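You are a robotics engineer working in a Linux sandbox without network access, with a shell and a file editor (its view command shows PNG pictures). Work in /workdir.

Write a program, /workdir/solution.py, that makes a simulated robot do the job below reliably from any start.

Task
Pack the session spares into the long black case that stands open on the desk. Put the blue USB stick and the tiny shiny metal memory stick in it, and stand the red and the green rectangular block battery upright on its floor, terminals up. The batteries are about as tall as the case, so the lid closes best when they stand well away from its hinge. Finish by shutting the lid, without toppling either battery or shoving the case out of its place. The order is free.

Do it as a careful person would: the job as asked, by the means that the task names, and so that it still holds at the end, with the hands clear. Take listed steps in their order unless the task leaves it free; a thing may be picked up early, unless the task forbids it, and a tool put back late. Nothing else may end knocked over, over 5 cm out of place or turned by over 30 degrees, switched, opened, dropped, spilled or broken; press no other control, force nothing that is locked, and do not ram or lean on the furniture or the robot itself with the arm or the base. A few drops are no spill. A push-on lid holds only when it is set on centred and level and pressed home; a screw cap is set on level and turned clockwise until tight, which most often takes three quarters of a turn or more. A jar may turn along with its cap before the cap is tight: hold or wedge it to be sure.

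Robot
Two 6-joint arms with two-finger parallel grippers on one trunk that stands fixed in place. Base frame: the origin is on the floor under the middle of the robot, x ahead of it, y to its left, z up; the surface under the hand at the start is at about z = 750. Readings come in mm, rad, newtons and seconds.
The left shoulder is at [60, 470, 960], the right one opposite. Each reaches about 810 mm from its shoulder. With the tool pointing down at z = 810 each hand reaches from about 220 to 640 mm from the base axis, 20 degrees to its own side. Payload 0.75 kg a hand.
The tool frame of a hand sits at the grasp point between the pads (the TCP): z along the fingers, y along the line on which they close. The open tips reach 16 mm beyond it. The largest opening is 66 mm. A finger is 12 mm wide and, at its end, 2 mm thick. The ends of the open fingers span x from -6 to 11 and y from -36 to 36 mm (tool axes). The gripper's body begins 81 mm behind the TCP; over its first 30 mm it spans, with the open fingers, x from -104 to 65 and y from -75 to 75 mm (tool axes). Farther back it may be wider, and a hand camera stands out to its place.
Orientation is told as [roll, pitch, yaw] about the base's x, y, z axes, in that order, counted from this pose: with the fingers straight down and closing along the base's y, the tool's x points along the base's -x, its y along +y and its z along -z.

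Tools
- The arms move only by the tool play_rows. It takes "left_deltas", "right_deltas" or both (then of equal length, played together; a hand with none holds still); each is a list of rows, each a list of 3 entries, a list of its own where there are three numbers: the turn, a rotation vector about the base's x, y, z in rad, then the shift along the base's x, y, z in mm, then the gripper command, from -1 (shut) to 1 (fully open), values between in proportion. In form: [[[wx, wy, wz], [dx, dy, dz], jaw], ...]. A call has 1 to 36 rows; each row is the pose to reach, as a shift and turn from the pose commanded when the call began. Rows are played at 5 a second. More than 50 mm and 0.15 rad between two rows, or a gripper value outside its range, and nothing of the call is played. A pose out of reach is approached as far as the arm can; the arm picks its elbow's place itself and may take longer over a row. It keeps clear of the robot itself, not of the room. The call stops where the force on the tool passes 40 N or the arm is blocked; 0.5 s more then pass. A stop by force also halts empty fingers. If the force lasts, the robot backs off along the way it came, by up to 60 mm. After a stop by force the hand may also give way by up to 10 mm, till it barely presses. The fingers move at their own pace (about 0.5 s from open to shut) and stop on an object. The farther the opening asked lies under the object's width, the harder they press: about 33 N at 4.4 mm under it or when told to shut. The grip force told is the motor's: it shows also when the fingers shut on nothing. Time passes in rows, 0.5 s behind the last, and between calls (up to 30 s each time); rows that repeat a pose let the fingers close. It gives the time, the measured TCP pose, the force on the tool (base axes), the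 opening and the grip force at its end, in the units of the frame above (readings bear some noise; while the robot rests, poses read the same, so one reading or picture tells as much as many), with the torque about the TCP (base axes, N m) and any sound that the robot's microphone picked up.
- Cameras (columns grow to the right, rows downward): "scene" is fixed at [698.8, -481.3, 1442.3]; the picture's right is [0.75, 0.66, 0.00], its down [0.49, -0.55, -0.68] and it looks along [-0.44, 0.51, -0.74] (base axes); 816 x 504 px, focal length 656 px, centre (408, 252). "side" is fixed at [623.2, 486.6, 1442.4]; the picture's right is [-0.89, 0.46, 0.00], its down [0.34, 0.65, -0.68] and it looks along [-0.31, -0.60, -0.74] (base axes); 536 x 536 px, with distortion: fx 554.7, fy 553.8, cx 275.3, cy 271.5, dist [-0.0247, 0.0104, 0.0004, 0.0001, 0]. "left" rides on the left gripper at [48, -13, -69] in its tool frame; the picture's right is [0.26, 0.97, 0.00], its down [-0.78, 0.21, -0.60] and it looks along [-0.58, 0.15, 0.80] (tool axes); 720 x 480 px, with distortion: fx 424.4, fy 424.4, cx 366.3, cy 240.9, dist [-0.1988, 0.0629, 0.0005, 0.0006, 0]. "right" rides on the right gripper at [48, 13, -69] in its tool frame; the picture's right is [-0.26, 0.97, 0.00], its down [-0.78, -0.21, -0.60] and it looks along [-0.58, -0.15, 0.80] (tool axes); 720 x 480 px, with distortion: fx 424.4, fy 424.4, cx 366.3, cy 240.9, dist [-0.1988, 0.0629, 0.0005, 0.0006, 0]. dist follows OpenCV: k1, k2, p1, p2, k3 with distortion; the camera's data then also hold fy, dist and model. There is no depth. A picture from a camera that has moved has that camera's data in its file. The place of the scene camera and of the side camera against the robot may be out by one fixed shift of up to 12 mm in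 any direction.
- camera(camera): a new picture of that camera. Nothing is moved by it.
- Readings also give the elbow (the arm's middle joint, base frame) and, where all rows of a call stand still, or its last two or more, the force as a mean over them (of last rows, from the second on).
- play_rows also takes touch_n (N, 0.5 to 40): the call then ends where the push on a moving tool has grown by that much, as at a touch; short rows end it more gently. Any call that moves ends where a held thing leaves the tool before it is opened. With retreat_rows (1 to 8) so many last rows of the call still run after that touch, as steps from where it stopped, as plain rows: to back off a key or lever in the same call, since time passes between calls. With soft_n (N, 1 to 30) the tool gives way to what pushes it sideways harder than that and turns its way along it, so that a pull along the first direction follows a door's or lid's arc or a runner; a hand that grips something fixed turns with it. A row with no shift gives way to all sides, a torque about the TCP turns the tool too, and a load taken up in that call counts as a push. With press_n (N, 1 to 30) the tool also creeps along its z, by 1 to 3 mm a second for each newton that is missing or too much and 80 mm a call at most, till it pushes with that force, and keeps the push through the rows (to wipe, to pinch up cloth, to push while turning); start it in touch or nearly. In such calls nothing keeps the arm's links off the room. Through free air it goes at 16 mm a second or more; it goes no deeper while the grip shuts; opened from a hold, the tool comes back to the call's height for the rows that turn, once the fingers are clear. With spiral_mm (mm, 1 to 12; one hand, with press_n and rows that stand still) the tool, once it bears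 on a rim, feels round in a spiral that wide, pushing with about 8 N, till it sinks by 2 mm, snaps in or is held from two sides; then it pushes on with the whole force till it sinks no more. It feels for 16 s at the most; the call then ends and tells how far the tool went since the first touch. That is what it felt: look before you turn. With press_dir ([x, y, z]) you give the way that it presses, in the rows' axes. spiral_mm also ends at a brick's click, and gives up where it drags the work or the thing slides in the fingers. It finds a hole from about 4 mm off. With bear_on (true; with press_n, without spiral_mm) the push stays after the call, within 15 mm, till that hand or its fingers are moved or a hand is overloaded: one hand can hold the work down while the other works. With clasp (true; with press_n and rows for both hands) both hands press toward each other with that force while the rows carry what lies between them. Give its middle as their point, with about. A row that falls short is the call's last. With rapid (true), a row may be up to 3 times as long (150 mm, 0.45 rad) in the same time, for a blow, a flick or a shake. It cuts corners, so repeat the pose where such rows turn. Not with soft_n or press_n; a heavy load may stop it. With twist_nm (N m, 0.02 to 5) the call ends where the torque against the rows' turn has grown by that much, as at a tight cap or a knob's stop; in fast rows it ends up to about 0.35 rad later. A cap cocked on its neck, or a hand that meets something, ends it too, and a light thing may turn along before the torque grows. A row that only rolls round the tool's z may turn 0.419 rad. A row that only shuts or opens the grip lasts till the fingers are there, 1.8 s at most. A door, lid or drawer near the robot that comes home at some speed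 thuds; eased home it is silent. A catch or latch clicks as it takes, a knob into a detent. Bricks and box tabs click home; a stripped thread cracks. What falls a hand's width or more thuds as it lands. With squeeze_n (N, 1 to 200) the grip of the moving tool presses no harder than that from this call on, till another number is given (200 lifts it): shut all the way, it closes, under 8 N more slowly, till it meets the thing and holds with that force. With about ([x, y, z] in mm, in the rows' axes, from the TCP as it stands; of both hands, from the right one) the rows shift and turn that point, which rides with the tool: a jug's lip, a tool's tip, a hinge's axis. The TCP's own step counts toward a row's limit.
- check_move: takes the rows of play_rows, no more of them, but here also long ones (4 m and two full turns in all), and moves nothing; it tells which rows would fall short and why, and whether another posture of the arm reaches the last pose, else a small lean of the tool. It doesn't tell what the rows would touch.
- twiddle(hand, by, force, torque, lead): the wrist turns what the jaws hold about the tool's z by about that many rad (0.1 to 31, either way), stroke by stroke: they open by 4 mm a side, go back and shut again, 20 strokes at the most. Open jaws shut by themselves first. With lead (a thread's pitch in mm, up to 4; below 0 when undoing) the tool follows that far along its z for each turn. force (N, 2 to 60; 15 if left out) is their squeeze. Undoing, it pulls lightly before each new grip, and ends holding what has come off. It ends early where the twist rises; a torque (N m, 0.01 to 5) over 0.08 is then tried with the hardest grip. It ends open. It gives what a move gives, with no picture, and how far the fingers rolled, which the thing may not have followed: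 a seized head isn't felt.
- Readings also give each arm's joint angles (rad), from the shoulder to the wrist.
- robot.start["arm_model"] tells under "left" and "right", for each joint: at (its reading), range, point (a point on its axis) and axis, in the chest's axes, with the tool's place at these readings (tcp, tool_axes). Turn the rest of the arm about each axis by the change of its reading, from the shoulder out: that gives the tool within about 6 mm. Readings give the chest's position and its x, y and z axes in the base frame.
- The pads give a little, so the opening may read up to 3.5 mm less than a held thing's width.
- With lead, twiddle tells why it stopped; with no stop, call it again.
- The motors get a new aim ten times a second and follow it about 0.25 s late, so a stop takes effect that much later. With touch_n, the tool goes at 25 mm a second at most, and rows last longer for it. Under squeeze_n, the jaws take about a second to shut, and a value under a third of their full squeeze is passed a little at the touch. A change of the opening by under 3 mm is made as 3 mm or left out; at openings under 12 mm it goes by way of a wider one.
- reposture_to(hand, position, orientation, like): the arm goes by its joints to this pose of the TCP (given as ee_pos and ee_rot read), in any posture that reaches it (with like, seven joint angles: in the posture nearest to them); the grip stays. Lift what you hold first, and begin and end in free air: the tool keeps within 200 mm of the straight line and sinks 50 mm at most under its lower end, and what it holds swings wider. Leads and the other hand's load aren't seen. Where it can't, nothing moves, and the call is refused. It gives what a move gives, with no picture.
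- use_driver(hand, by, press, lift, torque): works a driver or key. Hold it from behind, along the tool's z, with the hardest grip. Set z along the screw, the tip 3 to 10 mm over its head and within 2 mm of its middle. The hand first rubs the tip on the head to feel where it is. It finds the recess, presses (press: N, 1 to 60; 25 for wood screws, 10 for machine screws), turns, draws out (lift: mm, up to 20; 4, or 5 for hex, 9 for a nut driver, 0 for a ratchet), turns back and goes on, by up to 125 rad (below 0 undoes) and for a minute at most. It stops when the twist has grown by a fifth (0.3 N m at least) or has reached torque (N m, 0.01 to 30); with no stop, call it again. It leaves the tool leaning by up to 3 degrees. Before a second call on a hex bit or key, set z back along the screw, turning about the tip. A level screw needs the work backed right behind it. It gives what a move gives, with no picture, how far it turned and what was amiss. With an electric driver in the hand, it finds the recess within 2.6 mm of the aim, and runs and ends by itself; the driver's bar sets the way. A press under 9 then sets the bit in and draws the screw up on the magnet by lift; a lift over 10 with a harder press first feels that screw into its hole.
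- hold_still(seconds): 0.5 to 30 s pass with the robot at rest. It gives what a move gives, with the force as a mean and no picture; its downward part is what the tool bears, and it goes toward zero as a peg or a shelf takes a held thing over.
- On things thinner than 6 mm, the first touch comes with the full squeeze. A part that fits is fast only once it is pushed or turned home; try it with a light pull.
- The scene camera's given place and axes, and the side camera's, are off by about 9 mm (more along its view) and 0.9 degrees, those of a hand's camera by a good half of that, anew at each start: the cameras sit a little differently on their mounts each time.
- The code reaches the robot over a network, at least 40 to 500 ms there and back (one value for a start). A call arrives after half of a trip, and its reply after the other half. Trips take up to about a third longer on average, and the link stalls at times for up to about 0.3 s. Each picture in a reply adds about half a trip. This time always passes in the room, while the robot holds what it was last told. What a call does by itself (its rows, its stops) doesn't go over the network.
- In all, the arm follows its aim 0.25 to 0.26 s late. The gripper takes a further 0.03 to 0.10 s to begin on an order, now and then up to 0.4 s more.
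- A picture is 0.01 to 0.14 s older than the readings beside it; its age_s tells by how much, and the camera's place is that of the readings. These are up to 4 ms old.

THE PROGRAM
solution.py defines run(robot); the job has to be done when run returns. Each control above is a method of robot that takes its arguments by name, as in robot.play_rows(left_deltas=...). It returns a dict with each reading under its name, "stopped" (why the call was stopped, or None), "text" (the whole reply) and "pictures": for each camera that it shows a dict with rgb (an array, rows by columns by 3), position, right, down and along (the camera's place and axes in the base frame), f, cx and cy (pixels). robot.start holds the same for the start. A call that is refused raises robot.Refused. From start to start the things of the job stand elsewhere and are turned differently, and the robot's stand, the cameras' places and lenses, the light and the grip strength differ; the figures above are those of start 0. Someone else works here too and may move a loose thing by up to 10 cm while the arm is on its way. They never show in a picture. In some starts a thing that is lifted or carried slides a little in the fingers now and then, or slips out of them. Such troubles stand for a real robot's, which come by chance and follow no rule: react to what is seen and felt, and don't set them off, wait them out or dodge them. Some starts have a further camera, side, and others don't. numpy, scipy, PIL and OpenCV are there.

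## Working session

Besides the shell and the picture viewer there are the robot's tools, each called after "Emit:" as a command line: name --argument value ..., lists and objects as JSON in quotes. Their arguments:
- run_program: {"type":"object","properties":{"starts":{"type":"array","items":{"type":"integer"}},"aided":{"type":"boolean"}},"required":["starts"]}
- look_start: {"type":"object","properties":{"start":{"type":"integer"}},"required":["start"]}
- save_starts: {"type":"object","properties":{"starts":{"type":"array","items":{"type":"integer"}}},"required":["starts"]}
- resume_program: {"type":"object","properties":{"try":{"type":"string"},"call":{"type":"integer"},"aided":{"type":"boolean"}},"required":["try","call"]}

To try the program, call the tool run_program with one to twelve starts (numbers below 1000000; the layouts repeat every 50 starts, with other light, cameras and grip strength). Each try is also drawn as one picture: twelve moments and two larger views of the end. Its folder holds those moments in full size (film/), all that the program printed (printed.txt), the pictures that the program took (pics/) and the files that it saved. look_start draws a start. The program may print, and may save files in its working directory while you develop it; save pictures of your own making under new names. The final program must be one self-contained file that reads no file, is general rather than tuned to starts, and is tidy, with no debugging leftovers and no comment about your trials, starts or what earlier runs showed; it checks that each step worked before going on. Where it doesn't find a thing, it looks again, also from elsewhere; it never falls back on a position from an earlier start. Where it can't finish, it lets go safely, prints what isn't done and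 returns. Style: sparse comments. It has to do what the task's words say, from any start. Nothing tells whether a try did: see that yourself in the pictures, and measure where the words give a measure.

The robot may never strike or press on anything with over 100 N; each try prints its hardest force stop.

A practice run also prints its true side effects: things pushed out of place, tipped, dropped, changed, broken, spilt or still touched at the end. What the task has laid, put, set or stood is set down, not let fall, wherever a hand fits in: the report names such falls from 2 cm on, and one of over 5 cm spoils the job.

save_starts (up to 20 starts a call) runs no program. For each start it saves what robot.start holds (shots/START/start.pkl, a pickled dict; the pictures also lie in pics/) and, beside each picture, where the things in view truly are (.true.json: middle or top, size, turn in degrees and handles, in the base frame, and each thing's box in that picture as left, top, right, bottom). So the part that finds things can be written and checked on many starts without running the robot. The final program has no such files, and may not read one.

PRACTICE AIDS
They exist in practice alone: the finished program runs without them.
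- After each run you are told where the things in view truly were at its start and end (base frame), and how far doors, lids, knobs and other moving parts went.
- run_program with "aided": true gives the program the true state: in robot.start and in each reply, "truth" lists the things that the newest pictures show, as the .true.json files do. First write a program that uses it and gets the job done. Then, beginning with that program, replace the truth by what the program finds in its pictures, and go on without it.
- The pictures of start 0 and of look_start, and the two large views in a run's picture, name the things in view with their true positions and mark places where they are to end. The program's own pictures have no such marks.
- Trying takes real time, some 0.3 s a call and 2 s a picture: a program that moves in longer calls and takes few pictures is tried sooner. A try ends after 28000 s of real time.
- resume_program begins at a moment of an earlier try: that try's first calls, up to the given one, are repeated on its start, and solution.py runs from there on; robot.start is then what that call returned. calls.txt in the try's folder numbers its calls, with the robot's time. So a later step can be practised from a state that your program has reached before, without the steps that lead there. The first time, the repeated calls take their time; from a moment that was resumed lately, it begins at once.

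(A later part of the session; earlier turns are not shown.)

Emit:
run_program --starts '[648,649,7104,7156,7218,7292,7338,7373,7444,7481,7502,7561]'

```text
start 648: the program ran to its end; ended at 290 s after 124 calls; force stops 0; side effects: none; picture: runs/055_start648/film.png
truly, at the start (base frame, mm): usb stick middle [504.0, -248.0, 754.0], turned 114.0 degrees; microphone case inside top [430.0, 0.0, 755.0], turned -90.0 degrees; memory stick middle [473.0, -323.0, 752.0], turned -93.0 degrees; block battery middle [422.0, 244.0, 774.0], turned 9.0 degrees; block battery middle [524.0, 153.0, 774.0], turned 113.0 degrees; microphone case lid middle [505.0, 0.0, 848.0], turned to 115.0 degrees (shut 0.0, open 115.0); microphone case middle [430.0, 0.0, 776.0], turned -90.0 degrees; percussion shaker middle [665.0, 185.0, 805.0], turned -90.0 degrees; touch stylus middle [640.0, 50.0, 754.0], turned -85.0 degrees; yellow patch lead middle [730.0, -164.0, 769.0]
truly, at the end (base frame, mm): microphone case lid middle [428.0, -1.0, 806.0], turned to 1.1 degrees (shut 0.0, open 115.0); microfibre cloth middle [521.0, -549.0, 753.0], its own corners [[355.0, -379.0, 753.0], [353.0, -703.0, 754.0], [676.0, -711.0, 753.0], [678.0, -388.0, 755.0]], 100% lying open; cassette middle [655.0, 290.0, 755.0], turned -96.0 degrees; cassette middle [670.0, 420.0, 755.0], turned -86.0 degrees; mug middle [675.0, 570.0, 797.0], turned 50.0 degrees; percussion shaker middle [665.0, 185.0, 805.0], turned -90.0 degrees; microphone case middle [430.0, -1.0, 776.0], turned -90.0 degrees
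truly, parts that move: microphone case lid turns from 0 (shut) to 115 (open) degrees: 115 at the start, 1.1 to 115 on the way, 1.1 at the end; lead test button slides from 0 (shut) to 2 (open) mm: -0 at the start, -0 to -0 on the way, -0 at the end

start 649: the program ran to its end; ended at 307 s after 116 calls; force stops 0; side effects: none; picture: runs/055_start649/film.png
truly, at the start (base frame, mm): usb stick middle [466.0, -341.0, 754.0], turned -158.0 degrees; microphone case inside top [480.0, 0.0, 755.0], turned -90.0 degrees; memory stick middle [465.0, -242.0, 752.0], turned 47.0 degrees; block battery middle [465.0, 207.0, 774.0], turned -116.0 degrees; block battery middle [625.0, 223.0, 774.0], turned 9.0 degrees; microphone case lid middle [555.0, 0.0, 848.0], turned to 115.0 degrees (shut 0.0, open 115.0); microphone case middle [480.0, 0.0, 776.0], turned -90.0 degrees; percussion shaker middle [715.0, 185.0, 805.0], turned -90.0 degrees; touch stylus middle [690.0, 50.0, 754.0], turned -85.0 degrees; cassette middle [705.0, 290.0, 755.0], turned -96.0 degrees
truly, at the end (base frame, mm): microphone case lid middle [478.0, 0.0, 806.0], turned to 1.2 degrees (shut 0.0, open 115.0); microfibre cloth middle [571.0, -549.0, 753.0], its own corners [[405.0, -379.0, 753.0], [403.0, -703.0, 754.0], [726.0, -711.0, 753.0], [728.0, -388.0, 755.0]], 100% lying open
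truly, parts that move: microphone case lid turns from 0 (shut) to 115 (open) degrees: 115 at the start, 1.2 to 115 on the way, 1.2 at the end; tape stop key slides from 0 (shut) to 4 (open) mm: -0 at the start, -0 to -0 on the way, -0 at the end

start 7104: the program ran to its end; ended at 318 s after 130 calls; force stops 0; side effects: none; picture: runs/055_start7104/film.png
truly, at the start (base frame, mm): usb stick middle [404.0, -160.0, 754.0], turned 173.0 degrees; microphone case inside top [380.0, 0.0, 755.0], turned -90.0 degrees; memory stick middle [458.0, -223.0, 752.0], turned -5.0 degrees; block battery middle [386.0, 167.0, 774.0], turned -138.0 degrees; block battery middle [472.0, 136.0, 774.0], turned 62.0 degrees; microphone case lid middle [455.0, 0.0, 848.0], turned to 115.0 degrees (shut 0.0, open 115.0); microphone case middle [380.0, 0.0, 776.0], turned -90.0 degrees; percussion shaker middle [615.0, 185.0, 805.0], turned -90.0 degrees
truly, at the end (base frame, mm): microphone case lid middle [381.0, 4.0, 806.0], turned to 1.0 degrees (shut 0.0, open 115.0); microfibre cloth middle [470.0, -549.0, 753.0], its own corners [[305.0, -380.0, 753.0], [303.0, -703.0, 754.0], [626.0, -711.0, 753.0], [628.0, -388.0, 755.0]], 100% lying open; cassette middle [605.0, 290.0, 755.0], turned -96.0 degrees; cassette middle [620.0, 420.0, 755.0], turned -86.0 degrees; mug middle [625.0, 570.0, 797.0], turned 50.0 degrees; percussion shaker middle [615.0, 185.0, 805.0], turned -90.0 degrees; green patch lead middle [699.0, -266.0, 771.0]; headphone lead middle [724.0, -352.0, 786.0]; microphone case middle [383.0, 4.0, 776.0], turned -89.0 degrees; tape stop key middle [722.0, 376.0, 795.0], slid to -0.0 (shut 0.0, open 4.0); rechargeable battery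 middle [700.0, 300.0, 761.0], turned 0.0 degrees
truly, parts that move: microphone case lid turns from 0 (shut) to 115 (open) degrees: 115 at the start, 0.9 to 115 on the way, 1 at the end; tape play key slides from 0 (shut) to 4 (open) mm: -0 at the start, -0 to -0 on the way, -0 at the end; tape stop key slides from 0 (shut) to 4 (open) mm: -0 at the start, -0 to -0 on the way, -0 at the end

start 7156: the program ran to its end; ended at 302 s after 128 calls; force stops 0; side effects: none; picture: runs/055_start7156/film.png
truly, at the start (base frame, mm): usb stick middle [452.0, -206.0, 754.0], turned 27.0 degrees; microphone case inside top [380.0, 0.0, 755.0], turned -90.0 degrees; memory stick middle [416.0, -329.0, 752.0], turned 60.0 degrees; block battery middle [417.0, 145.0, 774.0], turned 59.0 degrees; block battery middle [551.0, 89.0, 774.0], turned 100.0 degrees; microphone case lid middle [455.0, 0.0, 848.0], turned to 115.0 degrees (shut 0.0, open 115.0); microphone case middle [380.0, 0.0, 776.0], turned -90.0 degrees
truly, at the end (base frame, mm): microphone case lid middle [380.0, 1.0, 806.0], turned to 1.2 degrees (shut 0.0, open 115.0); microfibre cloth middle [470.0, -549.0, 753.0], its own corners [[305.0, -380.0, 753.0], [303.0, -703.0, 754.0], [626.0, -711.0, 753.0], [628.0, -388.0, 755.0]], 100% lying open; cassette middle [605.0, 290.0, 755.0], turned -96.0 degrees; mug middle [625.0, 570.0, 797.0], turned 50.0 degrees; percussion shaker middle [615.0, 185.0, 805.0], turned -90.0 degrees; microphone case middle [382.0, 1.0, 776.0], turned -89.0 degrees; tape stop key middle [722.0, 376.0, 795.0], slid to -0.0 (shut 0.0, open 4.0); green patch lead middle [699.0, -266.0, 771.0]; headphone lead middle [724.0, -352.0, 786.0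]
truly, parts that move: microphone case lid turns from 0 (shut) to 115 (open) degrees: 115 at the start, 1.1 to 115 on the way, 1.2 at the end; tape stop key slides from 0 (shut) to 4 (open) mm: -0 at the start, -0 to -0 on the way, -0 at the end

start 7218: the program ran to its end; ended at 358 s after 136 calls; force stops 0; side effects: none; picture: runs/055_start7218/film.png
truly, at the start (base frame, mm): usb stick middle [599.0, -126.0, 754.0], turned -163.0 degrees; microphone case inside top [480.0, 0.0, 755.0], turned -90.0 degrees; memory stick middle [580.0, -188.0, 752.0], turned -103.0 degrees; block battery middle [414.0, 223.0, 774.0], turned 68.0 degrees; block battery middle [531.0, 183.0, 774.0], turned -81.0 degrees; microphone case lid middle [555.0, 0.0, 848.0], turned to 115.0 degrees (shut 0.0, open 115.0); microphone case middle [480.0, 0.0, 776.0], turned -90.0 degrees; percussion shaker middle [715.0, 185.0, 805.0], turned -90.0 degrees; cassette middle [705.0, 290.0, 755.0], turned -96.0 degrees; touch stylus middle [690.0, 50.0, 754.0], turned -85.0 degrees; cassette middle [720.0, 420.0, 755.0], turned -86.0 degrees
truly, at the end (base frame, mm): microphone case lid middle [479.0, -2.0, 806.0], turned to 1.2 degrees (shut 0.0, open 115.0); microfibre cloth middle [571.0, -549.0, 753.0], its own corners [[405.0, -379.0, 753.0], [403.0, -703.0, 754.0], [726.0, -711.0, 753.0], [728.0, -388.0, 755.0]], 100% lying open
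truly, parts that move: microphone case lid turns from 0 (shut) to 115 (open) degrees: 115 at the start, 1.1 to 115 on the way, 1.2 at the end

start 7292: the program ran to its end; ended at 394 s after 144 calls; force stops 0; side effects: none; picture: runs/055_start7292/film.png
truly, at the start (base frame, mm): usb stick middle [420.0, -347.0, 754.0], turned -65.0 degrees; microphone case inside top [480.0, -50.0, 755.0], turned -90.0 degrees; memory stick middle [667.0, -324.0, 752.0], turned 23.0 degrees; block battery middle [472.0, 169.0, 774.0], turned -89.0 degrees; block battery middle [524.0, 98.0, 774.0], turned -18.0 degrees; microphone case lid middle [555.0, -50.0, 848.0], turned to 115.0 degrees (shut 0.0, open 115.0); microphone case middle [480.0, -50.0, 776.0], turned -90.0 degrees; percussion shaker middle [715.0, 135.0, 805.0], turned -90.0 degrees
truly, at the end (base frame, mm): microphone case lid middle [478.0, -52.0, 806.0], turned to 1.3 degrees (shut 0.0, open 115.0); microfibre cloth middle [570.0, -599.0, 753.0], its own corners [[405.0, -430.0, 753.0], [403.0, -753.0, 754.0], [726.0, -761.0, 753.0], [728.0, -438.0, 755.0]], 100% lying open; microphone case middle [480.0, -52.0, 776.0], turned -89.0 degrees
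truly, parts that move: microphone case lid turns from 0 (shut) to 115 (open) degrees: 115 at the start, 1.2 to 115 on the way, 1.3 at the end; tape stop key slides from 0 (shut) to 4 (open) mm: -0 at the start, -0 to -0 on the way, -0 at the end; tape play key slides from 0 (shut) to 4 (open) mm: -0 at the start, -0 to -0 on the way, -0 at the end; tape rewind key slides from 0 (shut) to 4 (open) mm: -0 at the start, -0 to -0 on the way, -0 at the end

start 7338: the program ran to its end; ended at 276 s after 117 calls; force stops 0; side effects: none; picture: runs/055_start7338/film.png
truly, at the start (base frame, mm): usb stick middle [487.0, -222.0, 754.0], turned 146.0 degrees; microphone case inside top [480.0, 0.0, 755.0], turned -90.0 degrees; memory stick middle [602.0, -123.0, 752.0], turned -86.0 degrees; block battery middle [507.0, 238.0, 774.0], turned 151.0 degrees; block battery middle [551.0, 140.0, 774.0], turned 3.0 degrees; microphone case lid middle [555.0, 0.0, 848.0], turned to 115.0 degrees (shut 0.0, open 115.0); microphone case middle [480.0, 0.0, 776.0], turned -90.0 degrees
truly, at the end (base frame, mm): microphone case lid middle [478.0, 0.0, 806.0], turned to 1.3 degrees (shut 0.0, open 115.0); microfibre cloth middle [571.0, -549.0, 753.0], its own corners [[405.0, -379.0, 753.0], [403.0, -703.0, 754.0], [726.0, -711.0, 753.0], [728.0, -388.0, 755.0]], 100% lying open
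truly, parts that move: microphone case lid turns from 0 (shut) to 115 (open) degrees: 115 at the start, 1.2 to 115 on the way, 1.3 at the end; tape stop key slides from 0 (shut) to 4 (open) mm: -0 at the start, -0 to -0 on the way, -0 at the end

start 7373: the program ran to its end; ended at 360 s after 154 calls; force stops 0; side effects: none; picture: runs/055_start7373/film.png
truly, at the start (base frame, mm): usb stick middle [468.0, -355.0, 754.0], turned 80.0 degrees; microphone case inside top [480.0, -50.0, 755.0], turned -90.0 degrees; memory stick middle [573.0, -109.0, 752.0], turned -138.0 degrees; block battery middle [482.0, 173.0, 774.0], turned -151.0 degrees; block battery middle [507.0, 129.0, 774.0], turned 59.0 degrees; microphone case lid middle [555.0, -50.0, 848.0], turned to 115.0 degrees (shut 0.0, open 115.0); microphone case middle [480.0, -50.0, 776.0], turned -90.0 degrees; percussion shaker middle [715.0, 135.0, 805.0], turned -90.0 degrees; touch stylus middle [690.0, -1.0, 754.0], turned -85.0 degrees
truly, at the end (base frame, mm): microphone case lid middle [479.0, -54.0, 806.0], turned to 1.2 degrees (shut 0.0, open 115.0); microfibre cloth middle [570.0, -599.0, 753.0], its own corners [[405.0, -430.0, 753.0], [403.0, -753.0, 754.0], [726.0, -761.0, 753.0], [728.0, -438.0, 755.0]], 100% lying open; microphone case middle [481.0, -54.0, 776.0], turned -91.0 degrees
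truly, parts that move: microphone case lid turns from 0 (shut) to 115 (open) degrees: 115 at the start, 1.1 to 115 on the way, 1.2 at the end

start 7444: the program ran to its end; ended at 579 s after 197 calls; force stops 0; side effects: none; picture: runs/055_start7444/film.png
truly, at the start (base frame, mm): usb stick middle [416.0, -180.0, 754.0], turned 148.0 degrees; microphone case inside top [430.0, 0.0, 755.0], turned -90.0 degrees; memory stick middle [599.0, -92.0, 752.0], turned 9.0 degrees; block battery middle [481.0, 207.0, 774.0], turned 24.0 degrees; block battery middle [581.0, 120.0, 774.0], turned 67.0 degrees; microphone case lid middle [505.0, 0.0, 848.0], turned to 115.0 degrees (shut 0.0, open 115.0); microphone case middle [430.0, 0.0, 776.0], turned -90.0 degrees; percussion shaker middle [665.0, 185.0, 805.0], turned -90.0 degrees; touch stylus middle [640.0, 50.0, 754.0], turned -85.0 degrees
truly, at the end (base frame, mm): microphone case lid middle [431.0, 3.0, 806.0], turned to 1.3 degrees (shut 0.0, open 115.0); microfibre cloth middle [521.0, -549.0, 753.0], its own corners [[355.0, -379.0, 753.0], [353.0, -703.0, 754.0], [676.0, -711.0, 753.0], [678.0, -388.0, 755.0]], 100% lying open; cassette middle [655.0, 290.0, 755.0], turned -96.0 degrees; cassette middle [670.0, 420.0, 755.0], turned -86.0 degrees; mug middle [675.0, 570.0, 797.0], turned 50.0 degrees; percussion shaker middle [665.0, 185.0, 805.0], turned -90.0 degrees; microphone case middle [433.0, 3.0, 776.0], turned -90.0 degrees
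truly, parts that move: microphone case lid turns from 0 (shut) to 115 (open) degrees: 115 at the start, 1.1 to 115 on the way, 1.3 at the end
Starting over: the USB stick is not where it was

start 7481: the program ran to its end; ended at 261 s after 119 calls; force stops 0; side effects: none; picture: runs/055_start7481/film.png
truly, at the start (base frame, mm): usb stick middle [380.0, -82.0, 754.0], turned 178.0 degrees; memory stick middle [334.0, -219.0, 752.0], turned -40.0 degrees; block battery middle [279.0, 204.0, 774.0], turned -72.0 degrees; block battery middle [449.0, 219.0, 774.0], turned -133.0 degrees; microphone case lid middle [355.0, 50.0, 848.0], turned to 115.0 degrees (shut 0.0, open 115.0); percussion shaker middle [515.0, 235.0, 805.0], turned -90.0 degrees; cassette middle [505.0, 340.0, 755.0], turned -96.0 degrees; touch stylus middle [490.0, 99.0, 754.0], turned -85.0 degrees; microphone case middle [280.0, 50.0, 776.0], turned -90.0 degrees; rechargeable battery middle [600.0, 289.0, 761.0], turned 0.0 degrees; rechargeable battery middle [600.0, 318.0, 761.0], turned 0.0 degrees; battery tray middle [600.0, 320.0, 758.0], turned -90.0 degrees; rechargeable battery middle [600.0, 350.0, 761.0], turned 0.0 degrees; screen cleaning pad middle [585.0, 120.0, 764.0], turned -98.0 degrees; cassette middle [520.0, 470.0, 755.0], turned -86.0 degrees; tape stop key middle [622.0, 426.0, 795.0], slid to -0.0 (shut 0.0, open 4.0)
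truly, at the end (base frame, mm): microphone case lid middle [279.0, 47.0, 806.0], turned to 1.1 degrees (shut 0.0, open 115.0); microfibre cloth middle [370.0, -499.0, 753.0], its own corners [[205.0, -329.0, 753.0], [203.0, -653.0, 754.0], [526.0, -661.0, 753.0], [528.0, -338.0, 755.0]], 100% lying open; cassette middle [505.0, 340.0, 755.0], turned -96.0 degrees; percussion shaker middle [515.0, 235.0, 805.0], turned -90.0 degrees; cassette middle [520.0, 470.0, 755.0], turned -86.0 degrees; mug middle [525.0, 620.0, 797.0], turned 50.0 degrees; battery tray middle [600.0, 320.0, 758.0], turned -90.0 degrees; tape play key middle [622.0, 470.0, 795.0], slid to -0.0 (shut 0.0, open 4.0); rechargeable battery middle [600.0, 289.0, 761.0], turned 0.0 degrees; headphone lead middle [624.0, -302.0, 786.0]; headphones middle [640.0, -500.0, 787.0], turned -90.0 degrees; tape rewind key middle [622.0, 514.0, 795.0], slid to -0.0 (shut 0.0, open 4.0); green patch lead middle [599.0, -216.0, 771.0]; microphone case middle [281.0, 47.0, 776.0], turned -90.0 degrees; touch stylus middle [490.0, 99.0, 754.0], turned -85.0 degrees; cassette lid middle [691.0, 470.0, 803.0], turned to -0.0 degrees (shut 0.0, open 100.0)
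truly, parts that move: microphone case lid turns from 0 (shut) to 115 (open) degrees: 115 at the start, 0.9 to 115 on the way, 1.1 at the end; tape stop key slides from 0 (shut) to 4 (open) mm: -0 at the start, -0 to -0 on the way, -0 at the end; headphone level knob turns from 0 (shut) to 270 (open) degrees: 0 at the start, 0 to 0 on the way, 0 at the end; tape play key slides from 0 (shut) to 4 (open) mm: -0 at the start, -0 to -0 on the way, -0 at the end; tape rewind key slides from 0 (shut) to 4 (open) mm: -0 at the start, -0 to -0 on the way, -0 at the end; cassette lid turns from 0 (shut) to 100 (open) degrees: -0 at the start, -0 to -0 on the way, -0 at the end

start 7502: the program ran to its end; ended at 430 s after 174 calls; force stops 0; side effects: none; picture: runs/055_start7502/film.png
truly, at the start (base frame, mm): usb stick middle [403.0, -369.0, 754.0], turned 1.0 degrees; microphone case inside top [430.0, -50.0, 755.0], turned -90.0 degrees; memory stick middle [525.0, -114.0, 752.0], turned -121.0 degrees; block battery middle [463.0, 119.0, 774.0], turned 111.0 degrees; block battery middle [590.0, 90.0, 774.0], turned 30.0 degrees; microphone case lid middle [505.0, -50.0, 848.0], turned to 115.0 degrees (shut 0.0, open 115.0); microphone case middle [430.0, -50.0, 776.0], turned -90.0 degrees; percussion shaker middle [665.0, 135.0, 805.0], turned -90.0 degrees; touch stylus middle [640.0, -1.0, 754.0], turned -85.0 degrees; cassette middle [655.0, 240.0, 755.0], turned -96.0 degrees
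truly, at the end (base frame, mm): microphone case lid middle [432.0, -50.0, 806.0], turned to 1.4 degrees (shut 0.0, open 115.0); microfibre cloth middle [520.0, -599.0, 753.0], its own corners [[355.0, -430.0, 753.0], [353.0, -753.0, 754.0], [676.0, -761.0, 753.0], [678.0, -438.0, 755.0]], 100% lying open; microphone case middle [434.0, -50.0, 776.0], turned -91.0 degrees; mug middle [675.0, 520.0, 797.0], turned 50.0 degrees; cassette middle [655.0, 240.0, 755.0], turned -96.0 degrees; percussion shaker middle [665.0, 135.0, 805.0], turned -90.0 degrees
truly, parts that move: microphone case lid turns from 0 (shut) to 115 (open) degrees: 115 at the start, 1.3 to 115 on the way, 1.4 at the end; tape stop key slides from 0 (shut) to 4 (open) mm: -0 at the start, -0 to -0 on the way, -0 at the end

start 7561: the program ran to its end; ended at 328 s after 132 calls; force stops 0; side effects: none; picture: runs/055_start7561/film.png
truly, at the start (base frame, mm): usb stick middle [574.0, -227.0, 754.0], turned -159.0 degrees; microphone case inside top [430.0, 0.0, 755.0], turned -90.0 degrees; memory stick middle [408.0, -135.0, 752.0], turned 18.0 degrees; block battery middle [462.0, 145.0, 774.0], turned -151.0 degrees; block battery middle [585.0, 99.0, 774.0], turned -76.0 degrees; microphone case lid middle [505.0, 0.0, 848.0], turned to 115.0 degrees (shut 0.0, open 115.0); microphone case middle [430.0, 0.0, 776.0], turned -90.0 degrees; percussion shaker middle [665.0, 185.0, 805.0], turned -90.0 degrees; touch stylus middle [640.0, 50.0, 754.0], turned -85.0 degrees
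truly, at the end (base frame, mm): microphone case lid middle [429.0, 0.0, 806.0], turned to 1.1 degrees (shut 0.0, open 115.0); microfibre cloth middle [521.0, -549.0, 753.0], its own corners [[355.0, -379.0, 753.0], [353.0, -703.0, 754.0], [676.0, -711.0, 753.0], [678.0, -388.0, 755.0]], 100% lying open; cassette middle [655.0, 290.0, 755.0], turned -96.0 degrees; cassette middle [670.0, 420.0, 755.0], turned -86.0 degrees; percussion shaker middle [665.0, 185.0, 805.0], turned -90.0 degrees; mug middle [675.0, 570.0, 797.0], turned 50.0 degrees; microphone case middle [430.0, 0.0, 776.0], turned -90.0 degrees
truly, parts that move: microphone case lid turns from 0 (shut) to 115 (open) degrees: 115 at the start, 1 to 115 on the way, 1.1 at the end
```

```bash
cd /workdir && python chk.py 055_; cmp solution.py final_v6.py && echo same
```

```text
same
```

View /workdir/dev/m.png

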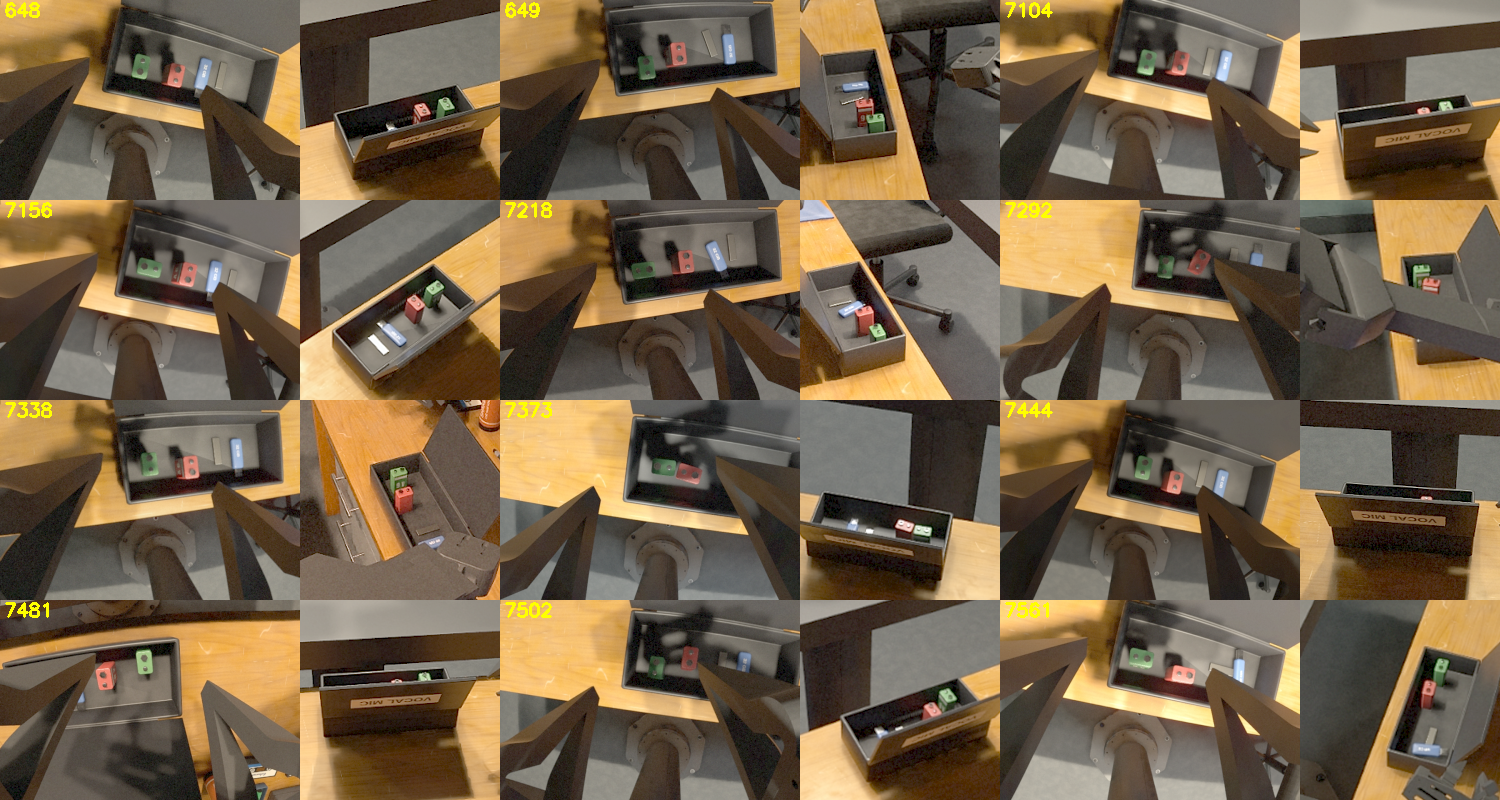

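```bash
cd /workdir && python - <<'E'
import glob,cv2,numpy as np
rows=[]
for r in ('055_start7481','054_start640'):
    P=sorted(glob.glob(f'runs/{r}/pics/*.png')); H=[p for p in P if 'left' in p or 'right' in p][:-2]
    rows.append(np.hstack([cv2.resize((255*(cv2.imread(p)/255.)**.5).astype(np.uint8),(450,300),interpolation=cv2.INTER_AREA) for p in [H[-2],H[-5]]]))
cv2.imwrite('dev/m.png',np.vstack(rows))
E
cat runs/05[1-5]_*/printed.txt | sort | uniq -c; grep -l "not where it was" runs/05[1-5]_*/printed.txt | wc -l; grep -n "say(\|open(\|pickle\|truth" solution.py; awk 'length>120' solution.py; cmp solution.py final_v6.py && echo same
```

```text
      1 Not done: the memory stick has not been set down in the case.
      9 Starting over: the USB stick is not where it was
      4 Starting over: the memory stick is not where it was
      2 Starting over: the memory stick is out of reach
13
same
```

View /workdir/dev/m.png

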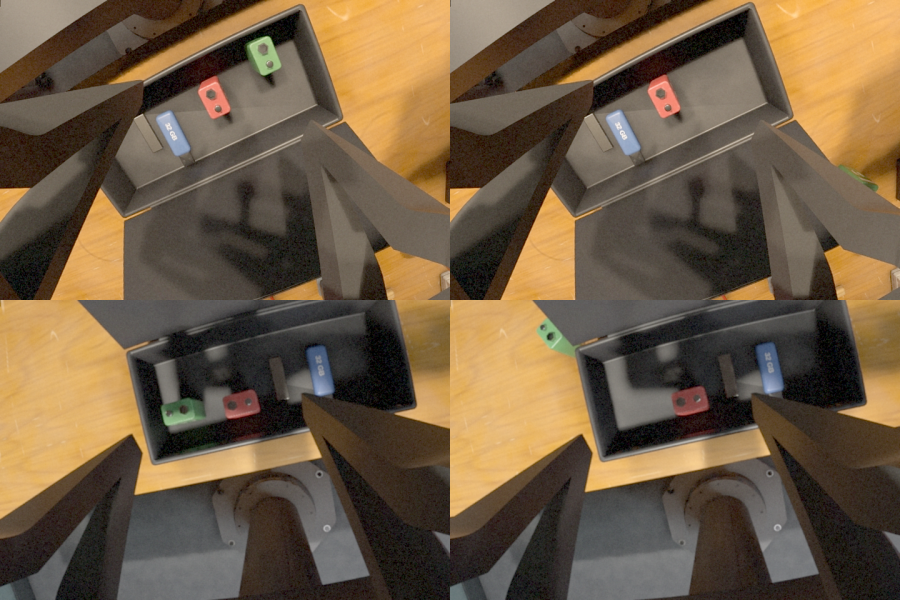

